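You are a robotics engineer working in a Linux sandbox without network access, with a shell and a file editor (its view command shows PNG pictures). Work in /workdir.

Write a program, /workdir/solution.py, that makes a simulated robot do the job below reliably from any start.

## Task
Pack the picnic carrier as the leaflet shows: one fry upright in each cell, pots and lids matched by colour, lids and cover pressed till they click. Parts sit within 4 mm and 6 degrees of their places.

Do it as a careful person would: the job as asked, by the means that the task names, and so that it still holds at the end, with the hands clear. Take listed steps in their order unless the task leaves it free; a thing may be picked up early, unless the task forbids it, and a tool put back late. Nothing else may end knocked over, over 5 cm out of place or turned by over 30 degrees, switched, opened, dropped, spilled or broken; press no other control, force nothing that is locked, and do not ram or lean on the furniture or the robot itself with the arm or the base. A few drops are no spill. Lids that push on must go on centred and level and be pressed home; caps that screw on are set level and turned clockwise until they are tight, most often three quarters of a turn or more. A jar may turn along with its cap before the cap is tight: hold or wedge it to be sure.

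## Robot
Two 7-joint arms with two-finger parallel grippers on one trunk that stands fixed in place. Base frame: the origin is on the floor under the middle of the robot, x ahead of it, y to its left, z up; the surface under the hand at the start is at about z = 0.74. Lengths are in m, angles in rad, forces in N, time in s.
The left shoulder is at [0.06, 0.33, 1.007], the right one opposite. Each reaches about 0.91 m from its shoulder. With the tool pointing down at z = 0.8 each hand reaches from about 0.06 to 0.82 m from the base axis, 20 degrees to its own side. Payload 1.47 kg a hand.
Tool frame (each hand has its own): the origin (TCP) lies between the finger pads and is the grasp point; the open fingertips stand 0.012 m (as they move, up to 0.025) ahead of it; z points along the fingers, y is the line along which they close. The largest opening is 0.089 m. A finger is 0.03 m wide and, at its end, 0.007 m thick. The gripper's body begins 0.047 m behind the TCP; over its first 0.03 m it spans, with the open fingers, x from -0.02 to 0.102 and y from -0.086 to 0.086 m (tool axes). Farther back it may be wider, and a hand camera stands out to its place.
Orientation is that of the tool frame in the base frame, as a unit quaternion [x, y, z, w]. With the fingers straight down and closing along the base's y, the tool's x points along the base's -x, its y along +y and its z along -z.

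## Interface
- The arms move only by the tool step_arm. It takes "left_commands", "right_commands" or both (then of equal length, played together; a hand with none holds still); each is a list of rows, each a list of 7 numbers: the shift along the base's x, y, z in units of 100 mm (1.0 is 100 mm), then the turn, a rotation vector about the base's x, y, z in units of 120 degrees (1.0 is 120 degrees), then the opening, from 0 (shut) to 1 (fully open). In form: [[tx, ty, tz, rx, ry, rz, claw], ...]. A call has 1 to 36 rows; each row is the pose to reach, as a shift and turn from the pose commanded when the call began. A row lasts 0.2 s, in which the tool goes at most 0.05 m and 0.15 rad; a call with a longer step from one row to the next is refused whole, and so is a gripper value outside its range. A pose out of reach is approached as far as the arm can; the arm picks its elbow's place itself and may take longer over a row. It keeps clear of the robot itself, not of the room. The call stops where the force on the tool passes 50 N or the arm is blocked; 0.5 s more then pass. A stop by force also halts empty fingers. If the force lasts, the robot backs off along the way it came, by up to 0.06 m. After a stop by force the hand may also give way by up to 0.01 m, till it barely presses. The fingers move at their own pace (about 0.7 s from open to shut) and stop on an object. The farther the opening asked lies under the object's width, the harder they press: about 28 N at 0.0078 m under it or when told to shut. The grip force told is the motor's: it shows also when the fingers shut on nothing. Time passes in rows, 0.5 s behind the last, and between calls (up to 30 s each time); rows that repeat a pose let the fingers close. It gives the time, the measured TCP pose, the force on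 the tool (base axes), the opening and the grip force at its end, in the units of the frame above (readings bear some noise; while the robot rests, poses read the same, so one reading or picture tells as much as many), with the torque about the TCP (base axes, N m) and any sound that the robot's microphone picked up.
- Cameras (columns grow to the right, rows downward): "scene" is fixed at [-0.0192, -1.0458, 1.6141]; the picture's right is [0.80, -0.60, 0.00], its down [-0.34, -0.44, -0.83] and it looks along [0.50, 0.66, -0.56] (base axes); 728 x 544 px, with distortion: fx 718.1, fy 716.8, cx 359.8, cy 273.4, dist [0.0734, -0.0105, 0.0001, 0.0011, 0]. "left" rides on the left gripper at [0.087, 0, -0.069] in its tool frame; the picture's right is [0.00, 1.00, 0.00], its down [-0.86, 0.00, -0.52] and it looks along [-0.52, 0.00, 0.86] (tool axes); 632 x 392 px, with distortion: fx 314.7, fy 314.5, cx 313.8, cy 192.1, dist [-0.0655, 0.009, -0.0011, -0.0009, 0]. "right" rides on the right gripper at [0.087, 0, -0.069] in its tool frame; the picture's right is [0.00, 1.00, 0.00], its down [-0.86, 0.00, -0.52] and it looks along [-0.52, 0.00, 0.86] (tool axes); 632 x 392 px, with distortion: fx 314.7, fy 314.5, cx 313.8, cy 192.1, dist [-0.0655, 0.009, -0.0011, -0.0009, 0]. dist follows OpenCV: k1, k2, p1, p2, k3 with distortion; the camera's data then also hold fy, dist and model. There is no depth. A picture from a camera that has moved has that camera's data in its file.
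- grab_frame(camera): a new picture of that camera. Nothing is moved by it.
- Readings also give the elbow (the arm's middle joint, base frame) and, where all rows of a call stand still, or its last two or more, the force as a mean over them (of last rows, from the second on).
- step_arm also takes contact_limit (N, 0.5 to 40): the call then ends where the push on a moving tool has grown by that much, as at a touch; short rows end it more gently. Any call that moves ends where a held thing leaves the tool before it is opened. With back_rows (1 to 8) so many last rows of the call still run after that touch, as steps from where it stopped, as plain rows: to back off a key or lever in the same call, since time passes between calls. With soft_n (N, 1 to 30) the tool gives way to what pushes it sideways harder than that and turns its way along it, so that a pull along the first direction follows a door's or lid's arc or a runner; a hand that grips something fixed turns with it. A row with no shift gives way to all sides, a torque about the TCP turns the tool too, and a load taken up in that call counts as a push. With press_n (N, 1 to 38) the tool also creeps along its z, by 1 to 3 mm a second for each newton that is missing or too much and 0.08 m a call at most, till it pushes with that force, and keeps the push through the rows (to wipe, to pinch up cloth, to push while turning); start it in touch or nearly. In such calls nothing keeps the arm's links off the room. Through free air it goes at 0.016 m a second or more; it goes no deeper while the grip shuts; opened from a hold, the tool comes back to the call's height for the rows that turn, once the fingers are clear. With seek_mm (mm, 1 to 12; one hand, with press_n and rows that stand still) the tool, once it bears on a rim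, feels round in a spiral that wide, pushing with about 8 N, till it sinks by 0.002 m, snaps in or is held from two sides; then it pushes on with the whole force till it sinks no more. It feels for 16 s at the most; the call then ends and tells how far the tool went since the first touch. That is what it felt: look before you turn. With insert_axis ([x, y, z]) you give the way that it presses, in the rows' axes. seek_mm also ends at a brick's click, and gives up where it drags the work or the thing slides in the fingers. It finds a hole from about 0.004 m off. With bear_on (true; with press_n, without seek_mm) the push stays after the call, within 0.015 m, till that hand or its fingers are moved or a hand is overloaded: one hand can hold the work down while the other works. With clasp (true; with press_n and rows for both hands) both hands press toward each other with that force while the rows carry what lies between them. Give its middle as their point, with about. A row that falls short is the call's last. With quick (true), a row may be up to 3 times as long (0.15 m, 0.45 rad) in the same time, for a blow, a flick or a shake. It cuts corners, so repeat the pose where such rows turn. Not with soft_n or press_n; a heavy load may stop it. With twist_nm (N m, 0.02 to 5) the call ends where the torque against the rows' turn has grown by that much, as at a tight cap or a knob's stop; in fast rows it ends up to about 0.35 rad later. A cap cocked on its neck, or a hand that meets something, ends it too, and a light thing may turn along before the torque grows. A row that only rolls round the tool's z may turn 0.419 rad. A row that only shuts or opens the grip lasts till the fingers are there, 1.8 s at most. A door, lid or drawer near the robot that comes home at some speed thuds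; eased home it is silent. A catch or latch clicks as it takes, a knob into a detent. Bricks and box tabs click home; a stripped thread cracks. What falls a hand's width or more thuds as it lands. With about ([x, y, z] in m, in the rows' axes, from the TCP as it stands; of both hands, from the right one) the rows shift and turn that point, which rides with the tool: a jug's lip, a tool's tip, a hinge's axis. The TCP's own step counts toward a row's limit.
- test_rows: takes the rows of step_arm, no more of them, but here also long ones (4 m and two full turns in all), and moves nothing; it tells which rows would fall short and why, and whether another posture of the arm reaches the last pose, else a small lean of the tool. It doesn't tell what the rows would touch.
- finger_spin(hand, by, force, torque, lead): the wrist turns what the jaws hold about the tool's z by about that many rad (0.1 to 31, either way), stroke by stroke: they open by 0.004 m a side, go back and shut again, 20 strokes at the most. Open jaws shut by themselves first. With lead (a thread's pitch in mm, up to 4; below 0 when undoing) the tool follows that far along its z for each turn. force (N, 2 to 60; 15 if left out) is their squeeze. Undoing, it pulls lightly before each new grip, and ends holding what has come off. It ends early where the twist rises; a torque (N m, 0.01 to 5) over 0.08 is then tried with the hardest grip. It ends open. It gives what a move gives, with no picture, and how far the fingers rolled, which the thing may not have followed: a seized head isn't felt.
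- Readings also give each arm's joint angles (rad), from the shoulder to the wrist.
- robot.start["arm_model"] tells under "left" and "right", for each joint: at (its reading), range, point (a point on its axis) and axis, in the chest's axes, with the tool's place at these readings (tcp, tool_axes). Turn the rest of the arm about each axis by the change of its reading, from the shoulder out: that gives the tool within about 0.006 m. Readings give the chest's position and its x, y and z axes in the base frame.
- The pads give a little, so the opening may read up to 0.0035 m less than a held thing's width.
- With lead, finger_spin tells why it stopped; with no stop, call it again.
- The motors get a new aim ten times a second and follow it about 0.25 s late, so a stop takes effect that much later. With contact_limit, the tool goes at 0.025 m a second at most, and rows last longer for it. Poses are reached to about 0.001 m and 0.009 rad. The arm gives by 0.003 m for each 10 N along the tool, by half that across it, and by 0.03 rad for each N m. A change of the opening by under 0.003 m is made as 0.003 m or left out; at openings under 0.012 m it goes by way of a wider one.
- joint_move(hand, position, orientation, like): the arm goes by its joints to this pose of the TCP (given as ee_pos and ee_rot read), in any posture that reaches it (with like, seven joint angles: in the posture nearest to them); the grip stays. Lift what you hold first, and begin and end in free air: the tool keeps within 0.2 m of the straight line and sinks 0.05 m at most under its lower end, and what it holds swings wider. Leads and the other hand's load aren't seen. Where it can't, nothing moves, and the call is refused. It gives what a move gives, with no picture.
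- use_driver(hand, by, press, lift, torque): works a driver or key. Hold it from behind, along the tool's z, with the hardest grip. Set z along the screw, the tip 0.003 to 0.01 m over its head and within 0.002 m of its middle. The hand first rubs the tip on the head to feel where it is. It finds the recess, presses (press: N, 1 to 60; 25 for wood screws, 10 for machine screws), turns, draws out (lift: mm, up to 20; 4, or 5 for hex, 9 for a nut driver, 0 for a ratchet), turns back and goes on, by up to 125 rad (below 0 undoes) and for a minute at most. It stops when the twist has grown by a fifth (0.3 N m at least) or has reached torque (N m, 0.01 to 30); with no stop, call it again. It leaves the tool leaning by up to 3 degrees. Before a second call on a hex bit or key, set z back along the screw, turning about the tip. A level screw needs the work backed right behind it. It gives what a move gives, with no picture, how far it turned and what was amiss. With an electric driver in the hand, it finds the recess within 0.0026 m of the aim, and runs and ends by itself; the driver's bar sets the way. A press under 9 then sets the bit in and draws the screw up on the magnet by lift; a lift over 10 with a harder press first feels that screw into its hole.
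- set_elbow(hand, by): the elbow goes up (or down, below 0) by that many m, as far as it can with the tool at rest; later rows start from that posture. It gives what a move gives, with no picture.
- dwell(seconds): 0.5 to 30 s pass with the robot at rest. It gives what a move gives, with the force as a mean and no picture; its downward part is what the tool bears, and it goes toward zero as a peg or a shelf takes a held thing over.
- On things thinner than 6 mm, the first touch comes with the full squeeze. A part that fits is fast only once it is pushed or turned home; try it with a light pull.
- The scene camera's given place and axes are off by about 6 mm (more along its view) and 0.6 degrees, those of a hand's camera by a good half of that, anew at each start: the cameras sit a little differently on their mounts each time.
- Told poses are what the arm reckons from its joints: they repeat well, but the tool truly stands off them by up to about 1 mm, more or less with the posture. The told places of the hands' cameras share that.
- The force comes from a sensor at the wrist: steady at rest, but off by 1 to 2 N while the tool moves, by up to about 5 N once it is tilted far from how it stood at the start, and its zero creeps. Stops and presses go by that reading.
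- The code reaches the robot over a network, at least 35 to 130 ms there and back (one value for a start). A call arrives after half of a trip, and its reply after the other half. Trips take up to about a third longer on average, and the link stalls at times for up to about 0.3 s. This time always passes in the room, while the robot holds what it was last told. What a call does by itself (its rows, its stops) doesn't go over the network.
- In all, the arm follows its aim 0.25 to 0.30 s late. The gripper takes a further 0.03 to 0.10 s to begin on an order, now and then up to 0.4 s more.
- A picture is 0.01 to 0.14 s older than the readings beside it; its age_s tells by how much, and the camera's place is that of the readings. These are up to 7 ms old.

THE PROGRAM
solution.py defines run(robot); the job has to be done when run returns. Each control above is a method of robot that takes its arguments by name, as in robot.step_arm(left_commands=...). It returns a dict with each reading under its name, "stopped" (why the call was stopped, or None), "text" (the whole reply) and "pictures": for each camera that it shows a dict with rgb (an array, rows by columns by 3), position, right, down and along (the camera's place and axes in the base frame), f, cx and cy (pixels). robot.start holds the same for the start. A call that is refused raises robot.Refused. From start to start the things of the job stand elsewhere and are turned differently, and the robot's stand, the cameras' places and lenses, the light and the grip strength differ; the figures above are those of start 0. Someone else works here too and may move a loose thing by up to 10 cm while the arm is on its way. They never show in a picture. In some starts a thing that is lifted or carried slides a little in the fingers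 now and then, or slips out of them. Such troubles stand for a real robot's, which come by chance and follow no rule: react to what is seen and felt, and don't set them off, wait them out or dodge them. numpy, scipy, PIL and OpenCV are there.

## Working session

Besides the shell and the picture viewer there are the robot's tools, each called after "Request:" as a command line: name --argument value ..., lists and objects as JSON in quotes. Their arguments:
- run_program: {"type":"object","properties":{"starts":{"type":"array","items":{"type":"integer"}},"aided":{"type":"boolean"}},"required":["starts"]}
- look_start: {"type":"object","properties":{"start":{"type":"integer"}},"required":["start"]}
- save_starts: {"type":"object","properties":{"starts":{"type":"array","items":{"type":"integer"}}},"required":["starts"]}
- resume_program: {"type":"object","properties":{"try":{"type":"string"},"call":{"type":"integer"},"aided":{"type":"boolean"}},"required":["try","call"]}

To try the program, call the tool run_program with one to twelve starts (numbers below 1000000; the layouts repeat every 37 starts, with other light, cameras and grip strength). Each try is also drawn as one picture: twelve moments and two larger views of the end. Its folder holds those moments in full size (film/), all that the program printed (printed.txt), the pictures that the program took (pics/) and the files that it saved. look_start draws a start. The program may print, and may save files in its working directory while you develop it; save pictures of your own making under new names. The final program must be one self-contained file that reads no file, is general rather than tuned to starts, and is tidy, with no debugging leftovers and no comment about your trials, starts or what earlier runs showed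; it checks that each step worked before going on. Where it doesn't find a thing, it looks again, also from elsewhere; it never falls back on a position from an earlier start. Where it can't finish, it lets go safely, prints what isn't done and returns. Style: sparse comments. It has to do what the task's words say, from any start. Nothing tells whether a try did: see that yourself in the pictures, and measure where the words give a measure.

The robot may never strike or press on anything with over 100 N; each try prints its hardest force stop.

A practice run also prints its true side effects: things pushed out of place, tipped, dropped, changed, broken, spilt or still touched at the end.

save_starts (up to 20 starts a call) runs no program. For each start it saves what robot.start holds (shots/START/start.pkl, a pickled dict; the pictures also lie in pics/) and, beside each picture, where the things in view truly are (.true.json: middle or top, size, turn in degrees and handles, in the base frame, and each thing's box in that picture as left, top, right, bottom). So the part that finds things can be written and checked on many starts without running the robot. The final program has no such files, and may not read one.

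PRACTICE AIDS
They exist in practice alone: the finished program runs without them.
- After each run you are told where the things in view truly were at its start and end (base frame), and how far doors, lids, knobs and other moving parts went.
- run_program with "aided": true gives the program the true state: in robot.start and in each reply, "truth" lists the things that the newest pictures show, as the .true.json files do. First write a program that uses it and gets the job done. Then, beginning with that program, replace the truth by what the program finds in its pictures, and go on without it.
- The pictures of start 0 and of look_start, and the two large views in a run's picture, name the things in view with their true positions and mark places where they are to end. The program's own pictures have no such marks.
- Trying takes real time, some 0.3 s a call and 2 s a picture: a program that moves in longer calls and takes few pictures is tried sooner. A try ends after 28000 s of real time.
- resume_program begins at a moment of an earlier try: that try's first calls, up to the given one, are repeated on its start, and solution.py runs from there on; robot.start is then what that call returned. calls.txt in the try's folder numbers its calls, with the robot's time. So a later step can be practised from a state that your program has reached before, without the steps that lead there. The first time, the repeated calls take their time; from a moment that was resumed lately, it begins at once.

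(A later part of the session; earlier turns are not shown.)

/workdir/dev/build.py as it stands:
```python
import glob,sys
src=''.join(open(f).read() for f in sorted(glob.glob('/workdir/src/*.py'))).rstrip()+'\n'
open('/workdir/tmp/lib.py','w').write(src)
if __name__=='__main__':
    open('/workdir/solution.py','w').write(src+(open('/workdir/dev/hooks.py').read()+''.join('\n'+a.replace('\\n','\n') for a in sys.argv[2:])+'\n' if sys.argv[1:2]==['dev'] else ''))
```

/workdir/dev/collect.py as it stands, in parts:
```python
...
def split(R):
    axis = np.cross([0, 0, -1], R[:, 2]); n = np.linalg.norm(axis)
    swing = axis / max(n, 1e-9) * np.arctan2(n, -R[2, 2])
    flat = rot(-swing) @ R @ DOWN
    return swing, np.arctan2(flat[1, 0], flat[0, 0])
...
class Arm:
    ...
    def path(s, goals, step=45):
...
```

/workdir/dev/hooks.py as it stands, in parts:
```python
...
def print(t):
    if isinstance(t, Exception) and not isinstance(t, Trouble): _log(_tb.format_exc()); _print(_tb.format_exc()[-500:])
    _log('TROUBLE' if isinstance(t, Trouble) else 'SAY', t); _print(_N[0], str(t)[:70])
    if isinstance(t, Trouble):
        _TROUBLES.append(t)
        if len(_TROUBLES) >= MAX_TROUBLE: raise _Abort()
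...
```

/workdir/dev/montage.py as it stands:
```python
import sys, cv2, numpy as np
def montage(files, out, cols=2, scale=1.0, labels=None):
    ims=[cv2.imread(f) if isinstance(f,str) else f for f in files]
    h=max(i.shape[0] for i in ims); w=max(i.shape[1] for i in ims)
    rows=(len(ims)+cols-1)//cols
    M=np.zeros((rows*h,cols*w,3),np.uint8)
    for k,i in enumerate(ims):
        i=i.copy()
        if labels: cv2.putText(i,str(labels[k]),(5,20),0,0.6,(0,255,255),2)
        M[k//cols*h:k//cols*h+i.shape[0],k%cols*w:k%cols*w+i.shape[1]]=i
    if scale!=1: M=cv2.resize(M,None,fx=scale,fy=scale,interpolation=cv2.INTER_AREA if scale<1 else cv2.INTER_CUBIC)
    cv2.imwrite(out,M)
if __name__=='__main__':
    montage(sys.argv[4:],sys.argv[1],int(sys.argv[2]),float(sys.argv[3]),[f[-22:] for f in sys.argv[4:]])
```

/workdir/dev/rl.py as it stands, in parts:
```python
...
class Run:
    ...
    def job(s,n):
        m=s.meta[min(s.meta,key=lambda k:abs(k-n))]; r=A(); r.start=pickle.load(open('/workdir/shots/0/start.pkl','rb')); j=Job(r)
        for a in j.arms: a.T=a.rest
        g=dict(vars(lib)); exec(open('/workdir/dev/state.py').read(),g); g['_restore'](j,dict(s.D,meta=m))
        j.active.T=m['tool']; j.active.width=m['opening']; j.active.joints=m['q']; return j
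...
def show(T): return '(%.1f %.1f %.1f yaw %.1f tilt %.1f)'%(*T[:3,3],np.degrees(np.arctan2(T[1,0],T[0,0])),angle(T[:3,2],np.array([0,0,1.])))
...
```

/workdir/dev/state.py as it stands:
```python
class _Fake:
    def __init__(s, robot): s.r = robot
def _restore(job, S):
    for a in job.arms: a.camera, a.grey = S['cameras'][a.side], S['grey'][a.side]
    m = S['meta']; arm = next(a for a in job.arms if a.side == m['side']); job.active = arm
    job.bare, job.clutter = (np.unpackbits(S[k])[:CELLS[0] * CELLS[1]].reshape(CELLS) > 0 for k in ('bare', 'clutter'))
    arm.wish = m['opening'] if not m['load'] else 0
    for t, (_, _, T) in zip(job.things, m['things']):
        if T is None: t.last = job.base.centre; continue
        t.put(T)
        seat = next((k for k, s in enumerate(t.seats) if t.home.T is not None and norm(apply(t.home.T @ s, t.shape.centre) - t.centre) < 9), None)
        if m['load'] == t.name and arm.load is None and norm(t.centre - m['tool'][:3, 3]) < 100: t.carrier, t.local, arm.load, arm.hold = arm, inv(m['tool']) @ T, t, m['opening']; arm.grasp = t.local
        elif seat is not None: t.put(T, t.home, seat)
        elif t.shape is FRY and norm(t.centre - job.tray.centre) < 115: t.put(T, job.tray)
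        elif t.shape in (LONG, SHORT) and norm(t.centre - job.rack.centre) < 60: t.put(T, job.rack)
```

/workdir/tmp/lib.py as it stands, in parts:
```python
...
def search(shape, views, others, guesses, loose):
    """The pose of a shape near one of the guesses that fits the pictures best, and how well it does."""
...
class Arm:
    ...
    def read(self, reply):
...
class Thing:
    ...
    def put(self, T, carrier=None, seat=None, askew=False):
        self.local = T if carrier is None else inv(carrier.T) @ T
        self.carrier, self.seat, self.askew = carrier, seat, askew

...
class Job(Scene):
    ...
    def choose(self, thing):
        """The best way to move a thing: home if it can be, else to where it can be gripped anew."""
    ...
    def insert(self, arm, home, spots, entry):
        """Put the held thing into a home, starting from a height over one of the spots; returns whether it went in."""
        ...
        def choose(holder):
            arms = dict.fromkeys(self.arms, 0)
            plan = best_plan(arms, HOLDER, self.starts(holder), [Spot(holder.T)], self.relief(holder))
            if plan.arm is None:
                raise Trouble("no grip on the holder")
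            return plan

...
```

View /workdir/tmp/o.png

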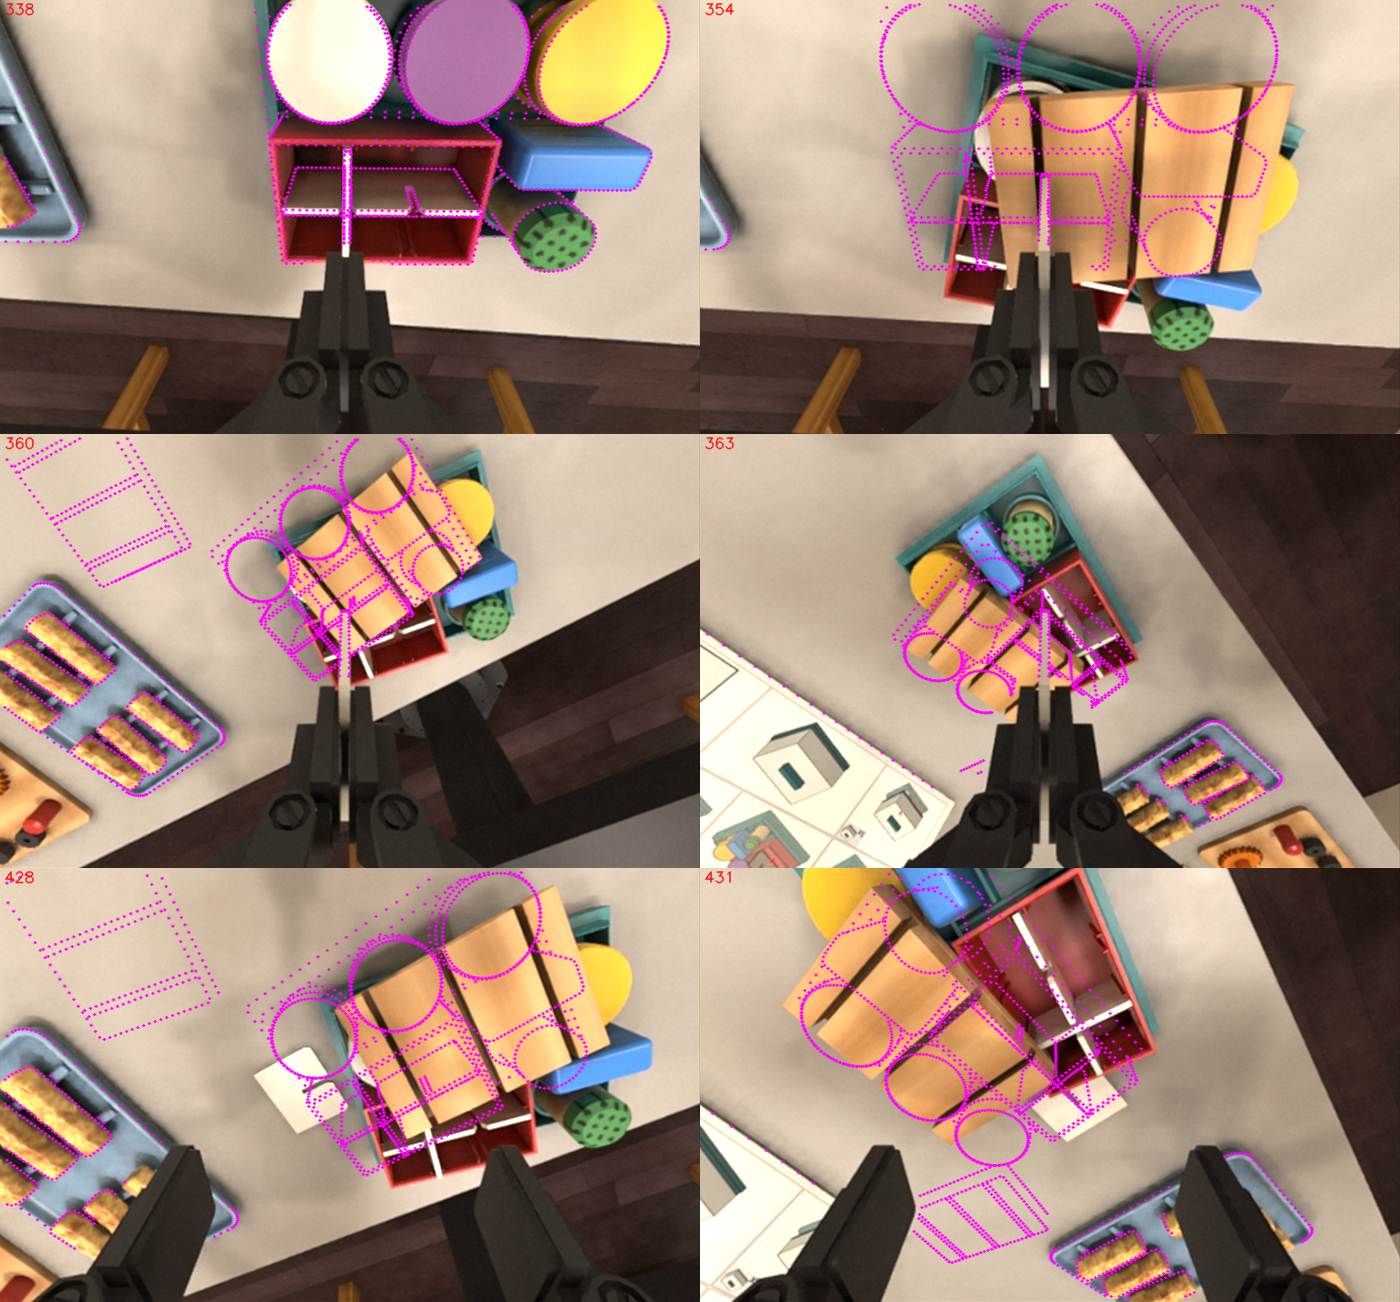

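```bash
cd /workdir && cat src/10_geometry.py | sed -n 150,314p
```

```text
        self.line_colours = np.array([colour for m, colour in marks for _ in m], "U8")
        self.twins = [pose(yaw=a) for a in range(0, 360, spin or 15)]
        self.twins += [twisted(T, np.array([0, 0, 0, np.pi, 0, 0]), self.centre) for T in self.twins if ends]

    def hides(self, T, points, eye, clear=False):
        """Which points the shape at T hides from the eye, counting its clear parts or not."""
        out = np.zeros(len(points), bool)
        back = inv(T)
        start, ray = apply(back, points), apply(back, eye) - apply(back, points)
        ray /= norm(ray, axis=1)[:, None]
        along = np.maximum(((self.centre - start) * ray).sum(1), 0)
        near = norm(start + ray * along[:, None] - self.centre, axis=1) < self.radius
        rate = (ray[near] @ PLANES.T)[:, None] + 1e-12
        t = (self.bounds[:None if clear else self.opaque] - (start[near] @ PLANES.T)[:, None]) / rate
        enter, leave = np.where(rate < 0, t, 0.3).max(2), np.where(rate > 0, t, 1e9).min(2)
        out[near] = (enter < leave).any(1)
        return out

    def holds(self, T, points):
        """Which points lie inside the shape at T."""
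        return ((apply(inv(T), points) @ PLANES.T)[:, None] < self.bounds).all(2).any(1)

    def resting(self, T, floor):
        return shifted(T, z=floor - apply(T, self.corners)[:, 2].min())

    def set_at(self, T, x, y, floor):
        return self.resting(shifted(T, *((x, y) - apply(T, self.centre)[:2])), floor)

    def levelled(self, T):
        """T set straight on the face that the shape stands on."""
        up = T[2, :3] * (abs(T[2, :3]) > 0.17)
        return twisted(T, np.r_[0, 0, 0, np.cross(T[:3, :3] @ up / norm(up), (0, 0, 1))], apply(T, self.centre))

    def joined(self, members):
        """This shape together with others that sit in it."""
        whole = copy(self)
        whole.members = self.members + members
        whole.paint = self.paint | {part.colour: apply(local, part.paint[part.colour])
                                    for part, local in members if part.colour != "white"}
        return whole

    def chunks(self, T):
        """Convex clouds that make up the shape at T, cut short where it slopes."""
        for prism, solid in zip(self.prisms, self.solids):
            count = 1 + int((solid[5] - solid[4]) / 8 * (0.08 < abs(T[2, 2]) < 0.995))
            low, high = np.split(prism, 2)
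            for k in range(count):
                yield apply(T, np.vstack([low + (high - low) * (k + i) / count for i in (0, 1)]))


RINGS = {"white": -55, "purple": 0, "yellow": 55}
LYING = ((0, 0), (0, 90), (0, 180))


def base_shape():
    rings = [(x, 37) for x in RINGS.values()]
    solids = [block(89.8, 70.8, 0, 6), *frame(91, 72, 8, 4, 15.8), *frame(84.3, 65.3, 2, 6, 28),
              block(82, 1.4, 6, 25.5, y=9.6), block(1.4, 36, 6, 25.5, 23.6, -27), block(29, 1.4, 6, 25.5, 53, -16.5),
              drum(22, 6, 24, 53.6, -40.6), *(drum(25.6, 6, 22, x, y) for x, y in rings)]
    lines = [outline(89.9, 70.9, 0), outline(91, 72, 15.8), outline(82.3, 63.3, 28), circle(22, 24, 53.6, -40.6),
             *((circle(25.6, 22, x, 37), colour) for colour, x in RINGS.items())]
    for s in (-1.4, 1.4):
        lines += [[(-82, 9.6 + s, 25.5), (82, 9.6 + s, 25.5)], [(23.6 + s, -63, 25.5), (23.6 + s, 8, 25.5)],
                  [(26, -16.5 + s, 25.5), (82, -16.5 + s, 25.5)]]
    paint = {"teal": pieces(outline(84, 65, 16), 16)[:, :3]}
    paint.update({colour: circle(23.5, 21, x, 37)[:-1:4] for colour, x in RINGS.items() if colour != "white"})
    return Shape(solids, paint, lines, spin=360, step=9)


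def pot_shape(colour):
    profile = (19, 0), (19.8, 2), (21.3, 33), (21.9, 39), (21, 42)
    paint = lathe((19.5, 41), (19.5, 40), (17, 24), (16, 8))[::7]
    return Shape([drum(19.5, 0, 20), drum(21.4, 20, 41.5)], {colour: paint}, [circle(18.4, 42)], lathe(*profile),
                 rests=LYING, spin=0)


def lid_shape(colour):
    profile = (25.3, 0.5), (25.3, 10.5), (24.4, 12)
    return Shape([drum(25.3, 0, 11.6)], {colour: lathe((22, 11), (12, 11))[::5]}, [circle(24.4, 12)], lathe(*profile),
                 rests=LYING[:2], spin=0)


def divider_shape(half, slots, mouth):
    lines = [[(x + s, y, mouth), (x + s, y, 25)] for x in slots for s in (-1.7, 1.7) for y in (-1.5, 1.5)]
    lines += [[(-half, y, 50), (half, y, 50)] for y in (-1.5, 1.5)]
    lines += 3 * [[(x, -1.5, z), (x, 1.5, z)] for x in (-half, half) for z in (0, 50)]
    paint = np.vstack([lattice(np.linspace(4 - half, half - 4, n), [0], zs) for n, zs in ((5, [6, 28]), (12, [49.9]))])
    return Shape([block(half, 1.5, 0, 50)], {"card": paint},
                 lines, lattice([-half, half], [-1.5, 1.5], [0, 50]), rests=((0, 90),), step=4)


BASE = base_shape()
POTS = {colour: pot_shape(colour) for colour in RINGS}
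LIDS = {colour: lid_shape(colour) for colour in RINGS}
LID_FACE = Shape([drum(25.3, 0, 11.6)], {"card": None}, [circle(20, 12)])
LONG = divider_shape(47.5, (-16.5, 16.5), 48)
SHORT = divider_shape(31, (0,), 2)
DIVIDERS = LONG, SHORT
SHAKER = Shape([drum(17, 0, 66)], {"green": lathe((14, 62), (7, 65))[::6], "beige": lathe((12, 12))[::6]},
               [circle(17, 52)], lathe((16.5, 0), (17, 1), (17, 62.3), (13.5, 66)), rests=LYING, spin=0, step=4)
ICE = Shape([block(27, 10, 0, 62, r=4)], {"blue": lattice([-23, 0, 23], [-7, 7], [5, 31, 58])},
            hull=pillow(27, 10, 0, 62, 4), rests=((0, 0), (0, 90), (90, 0)), ends=True, step=4)
HOLDER = Shape([block(50, 33.5, 0, 4), *frame(51, 34.5, 2.6, 1, 50)],
               {"red": lattice([-47, -16, 16, 47], [-31, 31], [5, 46])},
               [outline(51, 34.5, 50), outline(48.8, 32.3, 50), outline(50.6, 34.1, 1), *posts(51, 34.5, 4, 50)],
               rests=((0, 0), (0, 90), (90, 0), (0, 180)), step=6)
FRY = Shape([block(9.6, 10.2, 0, 76, r=3)], {"gold": lattice([-6, 6], [-6, 6], [5, 27, 49, 71])},
            hull=pillow(9.1, 9.3, 0.5, 75.5, 3.5), rests=((90, 0), (0, 0)), spin=90, ends=True, step=4)
# A fry is a wedge whose only parallel faces lie across its x; these are the radii of its end, every 10 degrees.
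FRY_END = [9.4, 9.5, 9.7, 10.2, 10.9, 11.5, 11.6, 11.4, 10.2, 9.3, 9.0, 8.9, 9.1, 9.7, 10.5, 11.0, 10.7, 10.0,
           10.0, 10.4, 10.7, 10.7, 10.9, 10.2, 9.5, 9.2, 9.2, 9.3, 9.8, 11.1, 11.6, 11.0, 10.8, 9.9, 9.3, 9.2]
HANDLE = Shape([block(38.4, 7.5, 82, 104.5, r=2)], {"teal": lattice(np.linspace(-33, 33, 8), [-4, 4], [97])},
               hull=pillow(38.4, 7.5, 82.5, 104.5, 2.5))
COVER = Shape([*HANDLE.solids, *frame(89.1, 70.1, 3.1, 0, 11.5)],
              {"teal": np.vstack([HANDLE.paint["teal"], pieces(outline(88, 69, 6), 30)[:, :3]])},
              [outline(hx, hx - 19, z) for hx in (89.1, 86) for z in (0, 11.5)], HANDLE.hull,
              clear=[*frame(88.7, 69.7, 2.7, 0, 81.7), block(88.7, 69.7, 79, 81.7)],
              rests=((0, 0), (0, 90), (90, 0), (0, 160)))
SLOTS = 40, 0, -40
RACK = Shape([block(42, 59, 0, 6),
              *(block(42, h, 6, 17.5, y=s * y) for h, y in ((17.5, 20), (8.2, 50.8)) for s in (-1, 1))],
             {"wood": lattice([-36, 0, 36], [-53, -25, -12, 12, 25, 53], [15])},
             [outline(42, 59, 17.5), outline(42, 59, 0),
              *([(-42, y + s, 17.5), (42, y + s, 17.5)] for y in SLOTS for s in (-2.2, 2.2))], step=6)
RAILS = -75.8, -31.8, 31.8, 75.8
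TRAY = Shape([block(105, 71, 0, 2), *frame(114, 80, 8, 0, 12.5), *(block(3.5, 70, 0, 12.5, x) for x in RAILS)],
             {"steel": pieces(outline(105, 71, 10), 22)[:, :3]},
             [outline(114, 80, 12.5, r=18), *([(x + s, 15, 12), (x + s, 60, 12)] for x in RAILS for s in (-2.6, 2.6))],
             step=10)
LEAFLET = Shape([block(2, 212, -3, 303, x=2)],
                {"white": np.vstack([lattice([0], np.linspace(-200, 200, 12), [10]),
                                     lattice([0], [-204, 204], [50, 100, 150])])},
                [[(0, -212, 303), (0, -212, 0), (0, 212, 0), (0, 212, 303)]], rests=((30, 0),), spin=360, step=10)


def tip_depth(opening):
    return np.interp(opening, [0, 22, 49, 70, 89], [24.5, 25, 23, 18.5, 12])


def gripper(opening):
    """Convex pieces of the hand in its tool frame, each between two rectangles (x0, x1, y0, y1, z); fingers first."""
    h, tip = opening / 2, tip_depth(opening)
    y, z = (np.interp(opening, [0, 22, 49, 89], v) for v in ([49, 60, 69, 83], [-38, -43, -50, -70]))
    finger = [((-15, 15, h, h + 6.5, tip), (-15, 15, h, h + 6.5, tip - 8.6)),
              ((-15, 15, h, h + 12, tip - 8.6), (-15, 15, h, h + 12, tip - 38)),
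              ((-15, 15, h, h + 16, tip - 38), (-11, 11, h * 0.5 + 5, y, min(z, tip - 55)))]
    finger += [tuple((x0, x1, -y1, -y0, z) for x0, x1, y0, y1, z in piece) for piece in finger]
    return finger + [((-11, 11, -y, y, min(z, -47)), (-11, 11, -y, y, z - 22)),
                     ((-24, 30, -51, 51, -47), (-37, 37, -45, 45, -150)),
                     ((-57, -30, -16, 16, -78), (-57, -30, -16, 16, -118)),
                     ((90, 100, -16, 16, -62), (72, 113, -16, 16, -82)),
                     ((72, 113, -16, 16, -82), (30, 60, -16, 16, -150)),
                     ((-42, 42, -42, 42, -150), (-48, 48, -48, 48, -260))]


def skin(piece, spacing):
    """Points on the surface of a piece of the hand."""
    (a, b), size = np.array(piece, float), np.abs(np.diff(piece[0][:4]))[::2]
    counts = [int(s / spacing) + 2 for s in (*size, abs(a[4] - b[4]))]
    grid = lattice(*(np.linspace(0, 1, n) for n in counts))
    u, v, w = grid[((grid == 0) | (grid == 1)).any(1)].T
    x0, x1, y0, y1, z = (a + (b - a) * w[:, None]).T
    return np.c_[x0 + (x1 - x0) * u, y0 + (y1 - y0) * v, z]
```

```bash
cd /workdir && cat src/30_arm.py; cat src/40_plan.py
```

```text
# ---------------------------------------------------------------- arms

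def tool(x, y, z, yaw, lean=0.0):
    """A tool pose with the camera toward yaw, leaning so that the camera rises."""
    return pose(x, y, z, yaw, -lean) @ pose(roll=180)


class Arm:
    POSTURE = np.array([-0.2, -0.7, 0, 2.4, 0, 1.5, -0.2])
    BENT_BACK = np.array([-0.25, -0.3, 0, 2.4, 0, -0.4, 0])

    def __init__(self, robot, side):
        self.robot, self.side, self.sign = robot, side, 1 if side == "left" else -1
        self.model, self.chest = robot.start["arm_model"][side], np.array(robot.start["chest position"]) * 1000
        self.shoulder, self.rest = self.chest + (60, 330 * self.sign, 0), tool(330, 400 * self.sign, 1060, 0)
        self.grey, self.shunned = None, []
        self.wish, self.hold, self.clicks = SPAN, 0.0, 0
        self.load = self.grasp = self.origin = None
        self.read(robot.start)
        self.aim = self.T
        self.camera = inv(self.T) @ camera_pose(robot.start["pictures"][side])

    def read(self, reply):
        def get(key):
            return np.array(reply[f"{self.side}_{key}"], float)

        self.T = pose(*get("ee_pos") * 1000)
        self.T[:3, :3] = Rotation.from_quat(get("ee_rot")).as_matrix()
        self.width, self.joints = float(get("opening")) * 1000, get("joint angles")
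        self.stopped, self.force = reply.get("stopped") or "", get("wrist_force")
        self.clicks += any(line.startswith("heard") and ("snap" in line or "click" in line)
                           for line in reply.get("text", "").splitlines())
        if self.load and self.width < 0.45 * self.hold:
            thing, self.load = self.load, None
            thing.lose()
            self.aim = self.T
            raise Trouble(f"the {thing.name} left the fingers")

    def look(self, haze=0.0):
        self.read(self.robot.dwell(seconds=0.5))
        return View(self.robot.grab_frame(camera=self.side)["pictures"][self.side], self, haze)

    def azimuth(self, points):
        return np.arctan2(points[..., 1] - self.shoulder[1], points[..., 0] - self.shoulder[0])

    def slack(self, tools):
        """How much farther the arm could stretch at these tool poses."""
        z = tools[..., :3, 2]
        flange = tools[..., :3, 3] - 246.7 * z - self.shoulder
        along = (flange * z).sum(-1)
        return 648.8 - np.hypot(along, norm(flange - along[..., None] * z, axis=-1) - 76)

    def bearing(self, tools):
        """The camera's bearing from straight outward; the wrist cannot roll through 180 degrees."""
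        x, z = tools[..., :3, 0], tools[..., :3, 2]
        level = x[..., :2] + z[..., :2] * (x[..., 2] / (1 - z[..., 2]))[..., None]
        turn = np.arctan2(level[..., 1], level[..., 0]) - self.azimuth(tools[..., :3, 3])
        return (turn + np.pi) % (2 * np.pi) - np.pi

    def strain(self, tools):
        """How awkward tool poses are; infinite where they are out of reach."""
        slack = np.minimum(self.slack(tools), self.slack(pose(z=45) @ tools) + 4)
        bearing, lean = np.degrees(abs(self.bearing(tools))), np.degrees(np.arccos(np.clip(-tools[:, 2, 2], -1, 1)))
        cost = (lean / 30) ** 2 + (np.maximum(bearing - 100, 0) / 35) ** 2
        cost += (np.maximum(30 - slack, 0) / 15) ** 2 + (np.maximum(slack - 340, 0) / 50) ** 2
        failures = sum((norm(tools[:, :3, 3] - T[:3, 3], axis=1) < 70)
                       & (norm(tools[:, :3, :3] - T[:3, :3], axis=(1, 2)) < 0.6) for T in self.shunned)
        fine = (slack > 5) & (slack < 430) & (bearing < 150) & (abs(tools[:, 2, 1]) < 0.55) & (failures < 3)
        return np.where(fine, cost + 4 * failures, np.inf)

    def within_reach(self, T, slack=6):
        inward = -np.array([np.cos(self.azimuth(T[:3, 3])), np.sin(self.azimuth(T[:3, 3]))])
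        for _ in range(4):
            T = shifted(T, *inward * max(slack - self.slack(T), 0))
        return T

    def coordinates(self, T):
        """Place, swing of the tool from straight down, and unwound yaw."""
        axis, bearing = np.cross((0, 0, -1), T[:3, 2]), self.bearing(T)
        if T is self.T and abs(bearing) > 2.7:
            bearing += 2 * np.pi * round((self.sign * self.joints[6] - bearing) / (2 * np.pi))
        swing = axis[:2] / max(norm(axis), 1e-9) * np.arctan2(norm(axis), -T[2, 2])
        return np.r_[T[:3, 3], swing, bearing + self.azimuth(T[:3, 3])]

    @staticmethod
    def posed(c):
        T = tool(*c[:3], np.degrees(c[5]))
        T[:3, :3] = rot([c[3], c[4], 0]) @ T[:3, :3]
        return T

    def steps(self, poses, step, turn=0.13):
        """The way through the poses in steps no longer than given."""
        way = [self.coordinates(self.T)]
        for goal in map(self.coordinates, poses):
            change = goal - way[-1]
            count = int(max(norm(change[:3]) / step, (norm(change[3:5]) + abs(change[5])) / turn)) + 1
            way += list(np.linspace(way[-1], goal, count + 1)[1:])
        return [self.posed(c) for c in way[1:]]

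    def commands(self, poses):
        rows = [[*(T - self.aim)[:3, 3] / 100, *rotvec(T @ inv(self.aim)) / np.radians(120), self.wish / SPAN]
                for T in poses]
        return {f"{self.side}_commands": np.array(rows).tolist()}

    def can(self, *poses):
        """Whether the arm could go through the poses."""
        ways = (self.steps(poses, 40 * k, 0.13 * k) for k in range(1, 30))
        way = next(way for way in ways if len(way) <= 36)
        try:
            return "short" not in self.robot.test_rows(**self.commands(way))["text"]
        except self.robot.Refused:
            return False

    def play(self, poses, **options):
        try:
            self.read(self.robot.step_arm(**self.commands(poses), **options))
        except self.robot.Refused as refusal:
            self.aim = self.T
            raise Trouble(f"move refused: {refusal}") from None
        # Rows count from the commanded pose, which stands off the measured one while the tool pushes.
        push = -self.force @ (poses[-1] - self.T)[:3, 3] / max(gap(poses[-1], self.T, 0), 1)
        self.aim = poses[-1] if push > 4 and not self.stopped else self.T

    def go(self, *poses, step=45.0, touch=None):
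        """Move through the poses. With touch (N), stop at a push that strong and return True."""
        way, limit = self.steps(poses, step), {"contact_limit": touch} if touch else {}
        way += way[-1:] * 2
        while way:
            count = len(way) if len(way) <= 24 else 22
            self.play(way[:count], **limit)
            if "left the tool" in self.stopped:
                way = self.steps(way[np.argmin([gap(T, self.T, 140) for T in way]):], step)
            elif touch and (self.stopped or self.aim is not self.T):
                return True
            elif self.stopped or gap(self.T, way[count - 1], 60) > 9:
                self.shunned.append(way[-1])
                raise Trouble(f"the {self.side} arm did not get there. {self.stopped}")
            else:
                way = way[count:]
        return False

    def grip(self, opening):
        self.wish = min(opening, SPAN)
        self.play([self.aim] * 2)

    @property
    def twisted(self):
        return max(abs(self.joints[2]), abs(self.joints[4])) > 0.7

    def forward(self, joints):
        """The tool's pose at these joint angles."""
        model = {key: np.array(value, float) for key, value in self.model.items()}
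        T = pose(*1000 * model["tcp"])
        T[:3, :3] = model["tool_axes"].T
        for turn, axis, point in zip(*(a[::-1] for a in (joints - model["at"], model["axis"], model["point"]))):
            T = twisted(T, np.r_[0, 0, 0, turn * axis], 1000 * point)
        return shifted(T, *self.chest)

    def unwind(self):
        """Bring the joints back to their usual posture; a wrist that is bent back flips only in the arm's plane."""
        posture = self.POSTURE if self.joints[5] > 0 else self.BENT_BACK
        for share in 1, 1 / 3, 1 / 2, 1:
            if abs(self.joints - posture).max() > 0.5:
                joints = self.joints + share * (posture - self.joints)
                T = self.forward(joints)
                place = {"position": (T[:3, 3] / 1000).tolist(),
                         "orientation": Rotation.from_matrix(T[:3, :3]).as_quat().tolist()}
                with suppress(self.robot.Refused):
                    self.read(self.robot.joint_move(hand=self.side, like=joints.tolist(), **place))
                    self.aim = self.T
        if posture is self.BENT_BACK:
            self.go(self.rest)

    def aiming(self, point, bearing, lean, distance, aside=0):
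        """A tool pose whose camera has a point ahead of it."""
        T = tool(0, 0, 0, np.degrees(self.azimuth(np.array(point))) + bearing, lean)
        return self.within_reach(shifted(T, *(point - apply(T @ self.camera, [aside, 0, distance]))), 25)


# ---------------------------------------------------------------- planning

CORNER, CELLS = np.array([100, -850]), (1100, 1700)


def cells_of(points):
    return tuple(np.clip(points[..., k] - CORNER[k] + 0.5, 0, CELLS[k] - 1).astype(np.int32) for k in (0, 1))


def widen(image, margin):
    for k in range(margin):
        image = cv2.dilate(image, cv2.getStructuringElement(cv2.MORPH_RECT if k % 2 else cv2.MORPH_CROSS, (3, 3)))
    return image


class Relief:
    """Heights of what stands on the table, on a 1 mm grid and widened by several margins."""

    def __init__(self, things, ground):
        height = np.zeros(CELLS, np.float32)
        for chunk in sorted((c for shape, T in things for c in shape.chunks(T)), key=lambda c: c[:, 2].max()):
            hull = cv2.convexHull(np.round((chunk[:, 1::-1] - CORNER[::-1]) * 8).astype(np.int32))
            cv2.fillConvexPoly(height, hull, chunk[:, 2].max(), shift=3)
        self.maps = {0: np.maximum(height, ground)}
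        for last, margin in ((0, 2), (2, 5), (5, 12)):
            self.maps[margin] = widen(self.maps[last], margin - last)

    def rise(self, tools, cloud, margin):
        """How far each tool pose would have to rise for a cloud on the tool to clear everything."""
        points = (tools[..., :3, :3] @ cloud.T).swapaxes(-1, -2) + tools[..., None, :3, 3]
        return (self.maps[margin][cells_of(points)] - points[..., 2]).max(-1)


@cache
def hand(opening, spacing=1):
    """Point clouds of the fingers and of the rest of the hand."""
    parts = gripper(opening)
    return (np.vstack([skin(p, spacing * (6 if k % 3 == 2 else 3)) for k, p in enumerate(parts[:6])]),
            np.vstack([skin(p, spacing * 9) for p in parts[6:]]))


Grips = namedtuple("Grips", "width tools costs")
Spot = namedtuple("Spot", "pose cost seat drop", defaults=(0.0, None, 0.0))
Stop = namedtuple("Stop", "cost tool opening spot")
Plan = namedtuple("Plan", "cost arm width pick place")


def pinches(shape, width, half, z0, z1, at=np.eye(4), cost=0.0, least=4.0, deep=0.0, pitches=range(0, 360, 15)):
    """Grips, in a shape's frame, that close along y on the patch |x| < half, z0 < z < z1 of the frame at."""
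    patch = lattice(np.linspace(-half, half, int(half) + 1), [0], np.linspace(z0, z1, int(z1 - z0) + 1))
    weight, depth = apply(inv(at), shape.centre), tip_depth(width)
    tools, costs = [], []
    for pitch in pitches:
        R = pose(pitch=pitch)
        x, _, z = (patch @ R[:3, :3]).T
        wx, _, wz = weight @ R[:3, :3]
        tips = z.min() + np.array([4, 5.5, 7, 8.3, 10, 12, 15, 18, 22, 27, 33])
        for tip, side in product(tips, wx + np.arange(-48, 49, 3)):
            inset = np.minimum(tip - z, 15 - abs(x - side))
            if inset.max() > least - 0.01:
                touched = inset > 0
                lever = np.hypot(x[touched].mean() - wx, 0.3 * (z[touched].mean() - wz))
                tools.append(at @ R @ pose(side, 0, tip - depth))
                costs.append(cost + 14 / inset.max() + 4 / np.sqrt(touched.sum() + 1) + (lever / 22) ** 2
                             + (tip - z.min()) / 60 + abs(x[touched].mean() - side) / 20
                             + max(deep - 2 * (tip - z[touched].mean()), 0) / 4)
    return Grips(width, np.array(tools), np.array(costs))


def walls(shape, width, hx, hy, z0, z1):
    """Grips on each of the four walls of a box."""
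    return [pinches(shape, width, half - 1.5, z0, z1, pose(yaw=yaw) @ pose(y=out), yaw % 180 / 90, deep=20)
            for yaw, half, out in ((0, hx, hy), (180, hx, hy), (90, hy, hx), (270, hy, hx))]


def nips(width, offsets, at):
    """Grips with the very tips on two edges of a plate that lies in the xy plane of the frame at."""
    ways = list(product((0, 180), range(-60, 61, 15), [*offsets, *-np.array(offsets)]))
    tools = [at @ pose(yaw=side) @ pose(x, 0, -1.3, pitch=lean) @ pose(15 * np.sign(lean), 0, -tip_depth(width))
             for side, lean, x in ways]
    return Grips(width, np.array(tools), np.array([9 + (x / 25) ** 2 for _, _, x in ways]))


@cache
def grips_of(shape):
    across, along, flat = pose(yaw=90), pose(0, 31, 31, roll=90), pose(z=25, roll=90)
    if shape in POTS.values():
        return [pinches(shape, 43.5, 0, 25, 41)]
    if shape in LIDS.values():
        return [pinches(shape, 50.4, 0, 1, 11)]
    if shape is LONG:
        return [pinches(shape, 2.8, 47.5, 0, 50, deep=24), nips(50, (2, 8, 25, 32, 39), flat)]
    if shape is SHORT:
        return [pinches(shape, 2.8, 31, 0, 50, deep=18), nips(50, (8, 15, 23), flat),
                nips(62, (3, 10, 17), flat @ across)]
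    if shape is SHAKER:
        return [pinches(shape, 34, 0, 2, 65)]
    if shape is FRY:
        endwise = pinches(shape, 19.3, 7.5, 0, 76, cost=0.5, least=6.5, pitches=(-15, 0, 15, 165, 180, 195))
        return [pinches(shape, 19.3, 7.5, 5, 71, least=6.5), endwise]
    if shape is ICE:
        return [pinches(shape, 20.2, 24, 3, 59), pinches(shape, 54, 7, 3, 59, across, 1),
                pinches(shape, 62, 24, 24, 38, along, 1)]
    if shape is COVER:
        return [pinches(shape, 15.5, 36, 84, 103), pinches(shape, 77, 5, 84, 103, across, 2),
                *walls(shape, 3, 87.5, 68.5, 0, 30)]
    return [*walls(shape, 5, 48.3, 31.8, 5, 50), pinches(shape, 69, 48, 3, 49)]


def pokes():
    """Poses of the shut fingers whose lowest edge is 3 mm over the origin."""
    leans = [(yaw, lean) for yaw in range(0, 360, 15) for lean in (0, 12, 24, 36)]
    tools = [tool(0, 0, 3, yaw, lean) @ pose(15 * (lean > 0), 0, -tip_depth(0)) for yaw, lean in leans]
    return Grips(0.0, np.array(tools), np.array([lean / 12 for _, lean in leans]))


POKES = pokes()


def variants(shape, spots):
    """The spots in all the turns that look alike."""
    return [spot._replace(pose=spot.pose @ twin) for spot in spots for twin in shape.twins]


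def carried(T, spots):
    return [spot._replace(pose=T @ spot.pose) for spot in spots]


class Stops:
    """The tool poses at which grips meet a thing at one of several spots; they keep clear of its shape, if given."""

    def __init__(self, arm, shape, grips, spots, relief, gaps):
        self.shape, self.width, self.spots, self.relief, self.gaps = shape, grips.width, spots, relief, gaps
        poses = np.array([spot.pose for spot in spots]).reshape(-1, 4, 4)
        self.grip, self.spot = np.nonzero(grips.tools[:, :3, 2] @ poses[:, 2, :3].T < -0.48)
        self.tools = poses[self.spot] @ grips.tools[self.grip]
        self.costs = arm.strain(self.tools) + np.array([spot.cost for spot in spots])[self.spot]
        self.costs += 0.15 * abs(arm.bearing(self.tools) - arm.bearing(arm.T))
        for cloud, margin in zip(hand(round(self.width), 99), (0, 5)):
            fine = np.isfinite(self.costs)
            self.costs[fine] += np.where(relief.rise(self.tools[fine], cloud, margin) > -1.5 - margin, np.inf, 0)
        self.bounds = np.full(len(grips.tools), np.inf)
        np.minimum.at(self.bounds, self.grip, self.costs)

    def crowding(self, T, at, opening):
        fingers, body = hand(round(opening))
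        fingers = np.vstack([fingers, hand(round(self.width), 2)[0]])
        if self.relief.rise(T, fingers, 0) > -1.5 or self.relief.rise(T, body, 5) > -5:
            return np.inf
        whole = np.vstack([*hand(round(opening), 2), hand(round(self.width) + 3, 2)[0] + (0, 0, 1.5)])
        above = T[:3, 3] + 1e6 * (at[:3, 2] if at[2, 2] > 0.9 else UP)
        if self.shape and self.shape.hides(at, apply(T, whole), above, clear=True).any():
            return np.inf
        return np.dot([self.relief.rise(T, fingers, 2) > -1.5, self.relief.rise(T, fingers, 5) > -1.5,
                       self.relief.rise(T, body, 12) > -12], [2, 0.6, 1.2])

    def best(self, grip):
        best = Stop(np.inf, None, None, None)
        for i in sorted(np.nonzero((self.grip == grip) & np.isfinite(self.costs))[0], key=self.costs.__getitem__):
            for k, spare in enumerate(self.gaps):
                if self.costs[i] + k < best.cost:
                    opening, spot = float(np.clip(self.width + spare, 13 * (spare > 0), SPAN)), self.spots[self.spot[i]]
                    cost = self.costs[i] + k + self.crowding(self.tools[i], spot.pose, opening)
                    best = Stop(cost, self.tools[i], opening, spot) if cost < best.cost else best
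        return best


WIDE, NARROW = (15, 9, 5), (9, 5)


def best_plan(arms, shape, starts, goals, relief):
    """The best way to take a shape at one of the starts to one of the goals; arms maps each arm to a cost."""
    trials, best = [], Plan(np.inf, None, None, None, None)
    goals = variants(shape, goals)
    for arm, grips in product(arms, grips_of(shape)):
        pick = Stops(arm, shape, grips, starts, relief, WIDE)
        usable = np.nonzero(np.isfinite(pick.bounds))[0]
        held = Grips(grips.width, grips.tools[usable], None)
        place = Stops(arm, None if shape is COVER else shape, held, goals, relief, NARROW)
        trials += [(cost + pick.bounds[g] + place.bounds[k], cost, arm, pick, g, place, k)
                   for k, (g, cost) in enumerate(zip(usable, grips.costs[usable] + arms[arm]))]
    for bound, cost, arm, pick, g, place, k in sorted(trials, key=lambda t: t[0])[:1200]:
        if bound >= best.cost:
            break
        last = place.best(k)
        first = pick.best(g) if cost + pick.bounds[g] + last.cost < best.cost else None
        if first and cost + first.cost + last.cost < best.cost:
            best = Plan(cost + first.cost + last.cost, arm, pick.width, first, last)
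    return best


def slides(points, taken, longest):
    """Level shifts that bring none of the points onto more of what is taken than they are on now."""
    shifts = [length * side for length in range(20, longest, 10) for side in SIDES]
    return [s for s in shifts if all(taken[cells_of(points + s * k)].sum() <= taken[cells_of(points)].sum()
                                     for k in np.linspace(0, 1, 15))]


def route(arm, goal, relief, cloud, cruise):
    """Poses on an arch over everything between the tool and its goal, with the cloud no lower than cruise midway."""
    start, end = arm.coordinates(arm.T), arm.coordinates(goal)
    length = norm(end[:2] - start[:2])
    share = np.linspace(0, 1, int(max(length / 20, (abs(end[5] - start[5]) + norm(end[3:5] - start[3:5])) / 0.12)) + 2)
    tools = np.array([arm.posed(start + (end - start) * s) for s in share])
    for _ in range(3):
        low = np.array([apply(T, cloud)[:, 2].min() for T in tools])
        midway = np.where(np.minimum(share, 1 - share) * length > 70, cruise - low, 0)
        need = tools[:, 2, 3] + np.maximum.reduce([relief.rise(tools, cloud, 12) + 12, midway, 0 * low])
        tools[:, 2, 3] = arch(need)
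        tools = np.array([arm.within_reach(T, 4) for T in tools])
    return [*tools, goal]


def arch(heights):
    """The lowest concave curve over the heights."""
    out, index = heights.copy(), np.arange(len(heights))
    for i, j in combinations(index, 2):
        out[i:j] = np.maximum(out[i:j], np.interp(index[i:j], (i, j), heights[[i, j]]))
    return out
```

```bash
cd /workdir && cat > tmp/rk1.py <<'E'
import re,glob,sys
rows=[]
for f in sorted(glob.glob('runs/0[2-4]*/log.txt')):
    L=open(f).read().splitlines()
    cur=None;plan=None
    for i,l in enumerate(L):
        if ' PACK ' in l: cur=l.split('PACK ')[1].split(' (')[0]; where=l
        if ' plan ' in l: plan=l
        if ' took ' in l and cur and 'divider' in cur and float(re.search(r'took w ([\d.]+)',l).group(1))<10:
            F=[]
            for m in L[i-1:i+8]:
                g=re.search(r'step . (\d+) \[(.*?)\] F \[(.*?)\]',m)
                if g: F.append((g.group(1),[float(x) for x in g.group(3).split(',')]))
            pk=re.search(r'pick\[(.*?)\]',plan).group(1)
            rows.append((f.split('/')[1],cur,pk,F))
print(len(rows))
import numpy as np
d=np.array([r[3][1][1][2]-r[3][0][1][2] if len(r[3])>1 else 0 for r in rows])
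print(np.histogram(d,[-9,-3,-2,-1.5,-1,-.7,-.5,-.3,0,.3,.5,1,9]))
for r,x in zip(rows,d):
    if x<-0.7: print(r[0],r[1][:5],r[2],[f[1] for f in r[3][:4]])
E
python tmp/rk1.py
```

```text
281
(array([  4,   3,   3,   2,  25,  31, 113,  75,  20,   3,   1,   1]), array([-9. , -3. , -2. , -1.5, -1. , -0.7, -0.5, -0.3,  0. ,  0.3,  0.5,
        1. ,  9. ]))
021_start1 long  0.0 lean 0 bear 48 slack 54 open 18 [[0.3, 0.2, 1.6], [0.1, 0.0, 0.6], [-0.3, 0.3, 0.6], [-0.2, 0.3, 0.5]]
021_start3 short 0.0 lean 0 bear 55 slack 79 open 18 [[0.3, -0.6, 0.8], [0.2, -0.6, 0.1], [0.3, -0.8, 0.3], [0.3, -0.6, 0.4]]
022_start113 short 0.0 lean -1 bear -72 slack 104 open 18 [[-0.4, 0.0, 0.5], [0.1, 0.1, -0.4], [0.0, 0.0, -0.1], [0.0, 0.1, -0.2]]
022_start122 long  0.0 lean -0 bear -81 slack 122 open 18 [[-0.1, 0.3, 0.3], [-0.1, 0.1, -0.5], [-0.2, 0.0, -0.3], [-0.5, 0.0, -0.1]]
023_start31 long  0.3 lean 15 bear 53 slack 49 open 18 [[0.1, 0.1, 1.1], [0.1, -0.3, 0.2], [-0.2, -0.4, 0.2], [0.3, -0.2, 0.1]]
023_start32 short 0.0 lean 0 bear -67 slack 37 open 18 [[0.1, -0.1, 0.0], [-0.3, -0.1, -0.8], [0.0, -0.1, -0.7], [-0.6, -0.2, -0.3]]
030_start148 short 0.0 lean 0 bear -90 slack 75 open 18 [[0.1, -0.1, 0.9], [-0.2, -0.2, 0.1], [-0.2, 0.1, 0.2], [-0.1, 0.0, 0.3]]
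030_start151 long  0.3 lean 15 bear 59 slack 47 open 18 [[-0.2, 0.3, 1.6], [-0.4, 0.4, 0.9], [-0.1, 0.0, 0.9], [-0.5, 0.3, 1.1]]
030_start152 short 0.0 lean 0 bear -77 slack 45 open 18 [[-0.4, -0.7, 1.0], [-0.4, -0.5, 0.2], [-0.5, -0.7, 0.5], [-0.3, -0.6, 0.6]]
030_start153 long  0.0 lean 0 bear -79 slack 119 open 18 [[0.1, -0.7, -0.1], [0.0, -0.5, -1.0], [0.2, -0.5, -0.5], [0.1, -0.5, -0.5]]
030_start155 short 11.0 lean 19 bear -85 slack 10 open 18 [[-0.4, -0.7, 3.2], [-1.0, -0.8, -0.6], [-0.6, -0.4, -0.3], [-0.4, -0.4, 0.3]]
030_start184 long  10.9 lean 12 bear -90 slack 9 open 18 [[0.7, 0.4, 2.7], [-0.6, 0.3, -0.2], [-0.7, 0.1, 0.0], [-0.3, 0.1, 0.0]]
035_start193 short 0.0 lean 0 bear -105 slack 190 open 18 [[0.2, -0.1, 0.6], [0.4, 0.1, -0.2], [0.4, -0.3, -0.1], [0.3, 0.5, 0.2]]
035_start211 short 0.0 lean 0 bear 90 slack 148 open 18 [[0.1, 0.3, 0.5], [0.3, 0.0, -0.4], [0.4, 0.1, -0.2], [-0.3, 0.2, -0.1]]
036_start234 long  5.8 lean 9 bear -83 slack 24 open 18 [[0.9, -0.5, 2.1], [0.2, -0.1, 0.4], [0.1, -0.2, 0.3], [-0.2, 0.0, 0.3]]
036_start252 long  0.0 lean 0 bear -82 slack 53 open 18 [[-0.6, -0.3, 0.5], [-0.4, -0.3, -0.3], [-0.3, -0.1, -0.2], [-0.4, -0.1, -0.1]]
036_start256 short 0.0 lean 0 bear -68 slack 155 open 18 [[-1.3, -0.9, 0.2], [-1.0, -0.5, -0.6], [-0.7, -0.6, -0.5], [-0.7, -0.6, -0.3]]
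037_start44 long  22.0 lean 20 bear 96 slack 6 open 18 [[1.1, -0.5, 1.7], [0.3, 0.0, 0.9], [0.3, -0.1, -0.2], [0.6, 0.0, -0.4]]
037_start44 short 11.9 lean 19 bear -87 slack 5 open 18 [[1.1, -0.1, 0.8], [0.7, 0.1, -0.8], [0.9, 0.1, -0.7], [0.4, 0.1, -0.1]]
037_start47 long  0.0 lean 0 bear -61 slack 28 open 18 [[-1.0, 0.1, 0.3], [-0.6, 0.2, -0.5], [-0.6, 0.2, -0.4], [-0.5, 0.1, -0.1]]
038_start266 short 14.9 lean 20 bear -86 slack 13 open 18 [[-1.1, 0.4, 3.0], [-0.1, -0.2, 0.3], [-0.7, -0.3, -0.2], [-0.3, -0.1, 0.2]]
038_start271 long  1.0 lean 30 bear 48 slack 28 open 18 [[0.3, 0.1, -0.6], [-0.1, 0.2, -1.3], [0.2, 0.3, -0.4], [-0.1, 0.0, -0.7]]
038_start271 short 0.1 lean 0 bear -83 slack 26 open 18 [[-0.1, -0.1, 1.2], [-0.2, -0.1, 0.2], [-0.1, -0.2, 0.6], [0.2, -0.3, 0.5]]
038_start277 long  0.5 lean 15 bear -55 slack 23 open 18 [[0.4, -0.7, 0.6], [0.6, -0.7, -0.7], [0.6, -0.6, -0.6], [0.0, -0.7, -0.6]]
038_start280 long  0.0 lean 0 bear -62 slack 109 open 18 [[0.1, 0.0, -0.3], [0.1, 0.2, -1.1], [0.4, 0.0, -0.6], [0.5, -0.2, -0.5]]
038_start280 short 0.0 lean 0 bear -61 slack 143 open 18 [[0.3, -0.1, 0.0], [0.3, 0.2, -0.8], [0.3, 0.0, -0.6], [0.4, 0.1, -0.3]]
038_start282 long  1.0 lean 15 bear -82 slack 17 open 18 [[-0.5, 0.4, 0.0], [-0.7, 0.6, -0.8], [-0.5, 0.6, -0.5], [-0.3, 0.6, -0.3]]
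038_start287 long  1.4 lean 15 bear -61 slack 14 open 18 [[0.5, 0.0, 0.9], [0.4, 0.0, 0.0], [0.2, -0.1, 0.2], [0.6, 0.3, 0.3]]
038_start295 long  10.9 lean 12 bear -90 slack 9 open 18 [[0.1, 0.3, 2.7], [-0.6, 0.2, -0.4], [-0.5, 0.1, -0.2], [-0.3, -0.1, -0.2]]
041_start336 long  0.3 lean 15 bear 59 slack 45 open 18 [[1.2, 0.2, 0.0], [0.4, 0.2, -0.8], [0.7, 0.2, -0.4], [0.8, 0.1, -0.7]]
041_start340 long  21.6 lean -20 bear -83 slack 8 open 18 [[-0.2, 0.2, 5.1], [-0.8, 1.1, 1.9], [-0.6, 0.3, 0.4], [-0.3, -0.1, -0.2]]
041_start340 short 10.5 lean 19 bear -84 slack 13 open 18 [[0.1, -0.1, 2.9], [-0.7, 0.0, 0.2], [-0.6, -0.2, 0.0], [-0.1, 0.2, -0.2]]
041_start340 short 7.2 lean -5 bear 98 slack 11 open 18 [[0.2, -0.1, 0.2], [0.1, 0.4, -1.4], [-0.5, 0.3, -1.2], [1.0, 0.1, 1.9]]
041_start351 short 0.3 lean 15 bear -53 slack 54 open 18 [[0.0, 0.5, 0.2], [0.0, 0.8, -0.6], [0.1, 0.7, -0.3], [0.1, 0.2, -0.6]]
041_start354 long  0.0 lean -0 bear -62 slack 110 open 18 [[-0.2, 0.2, 0.6], [0.1, 0.2, -0.2], [0.3, 0.5, -0.2], [-0.1, 0.5, 0.2]]
041_start354 short 0.0 lean -0 bear -59 slack 178 open 18 [[0.0, 0.6, 0.6], [0.7, 0.1, -0.5], [0.3, 0.6, 0.0], [0.4, 0.4, -0.1]]
041_start369 long  11.3 lean 12 bear -90 slack 7 open 18 [[-0.4, -0.1, 5.2], [-0.2, -0.3, 0.2], [-0.3, -0.3, 0.2], [-0.3, -0.1, -0.4]]
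```

```bash
cd /workdir && python dev/rl.py 041_start340 2 700 342:f 345:f; ls runs/041_start340 runs/041_start340/film; cat > tmp/rk2.py <<'E'
import sys; sys.path.insert(0,'dev')
from rl import *
R=Run('041_start340')
j=R.job(345)
for f in R.fits:
    if 345 in f['views']: print(f['shape'],f['who'],show(f['U']))
U={f['shape']:f['U'] for f in R.fits if 345 in f['views']}
j.rack.put(U['RACK']); th=[s for s in j.shorts if s.seat is None][0]; th.put(U['SHORT'],j.rack)
print('local',th.local)
p=j.choose(th)
print('spot in rack',inv(j.rack.T)@p.pick.spot.pose, 'tool in rack',inv(j.rack.T)@p.pick.tool, sep='\n')
E
python tmp/rk2.py
```

```text
runs/041_start340:
calls.txt
chart.png
dev.pkl
film
film.png
log.txt
pics
printed.txt
solution.py

runs/041_start340/film:
00_0s.png
01_38s.png
02_85s.png
03_135s.png
04_194s.png
05_281s.png
06_349s.png
07_483s.png
08_670s.png
09_833s.png
10_975s.png
11_1083s.png
RACK refit (798.8 100.3 740.0 yaw -99.5 tilt 0.0)
SHORT refit (759.7 106.7 746.1 yaw -99.6 tilt 2.7)
local [[  1.    0.    0.    0.1]
 [ -0.    1.    0.  -39.6]
 [  0.   -0.    1.    6.1]
 [  0.    0.    0.    1. ]]
spot in rack
[[  1.    0.   -0.    0.2]
 [ -0.    1.   -0.1 -33.5]
 [  0.    0.1   1.    6.2]
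 [  0.    0.    0.    1. ]]
tool in rack
[[ -1.    0.    0.   -2.9]
 [  0.    1.    0.1 -38.7]
 [ -0.    0.1  -1.   62.5]
 [  0.    0.    0.    1. ]]
```

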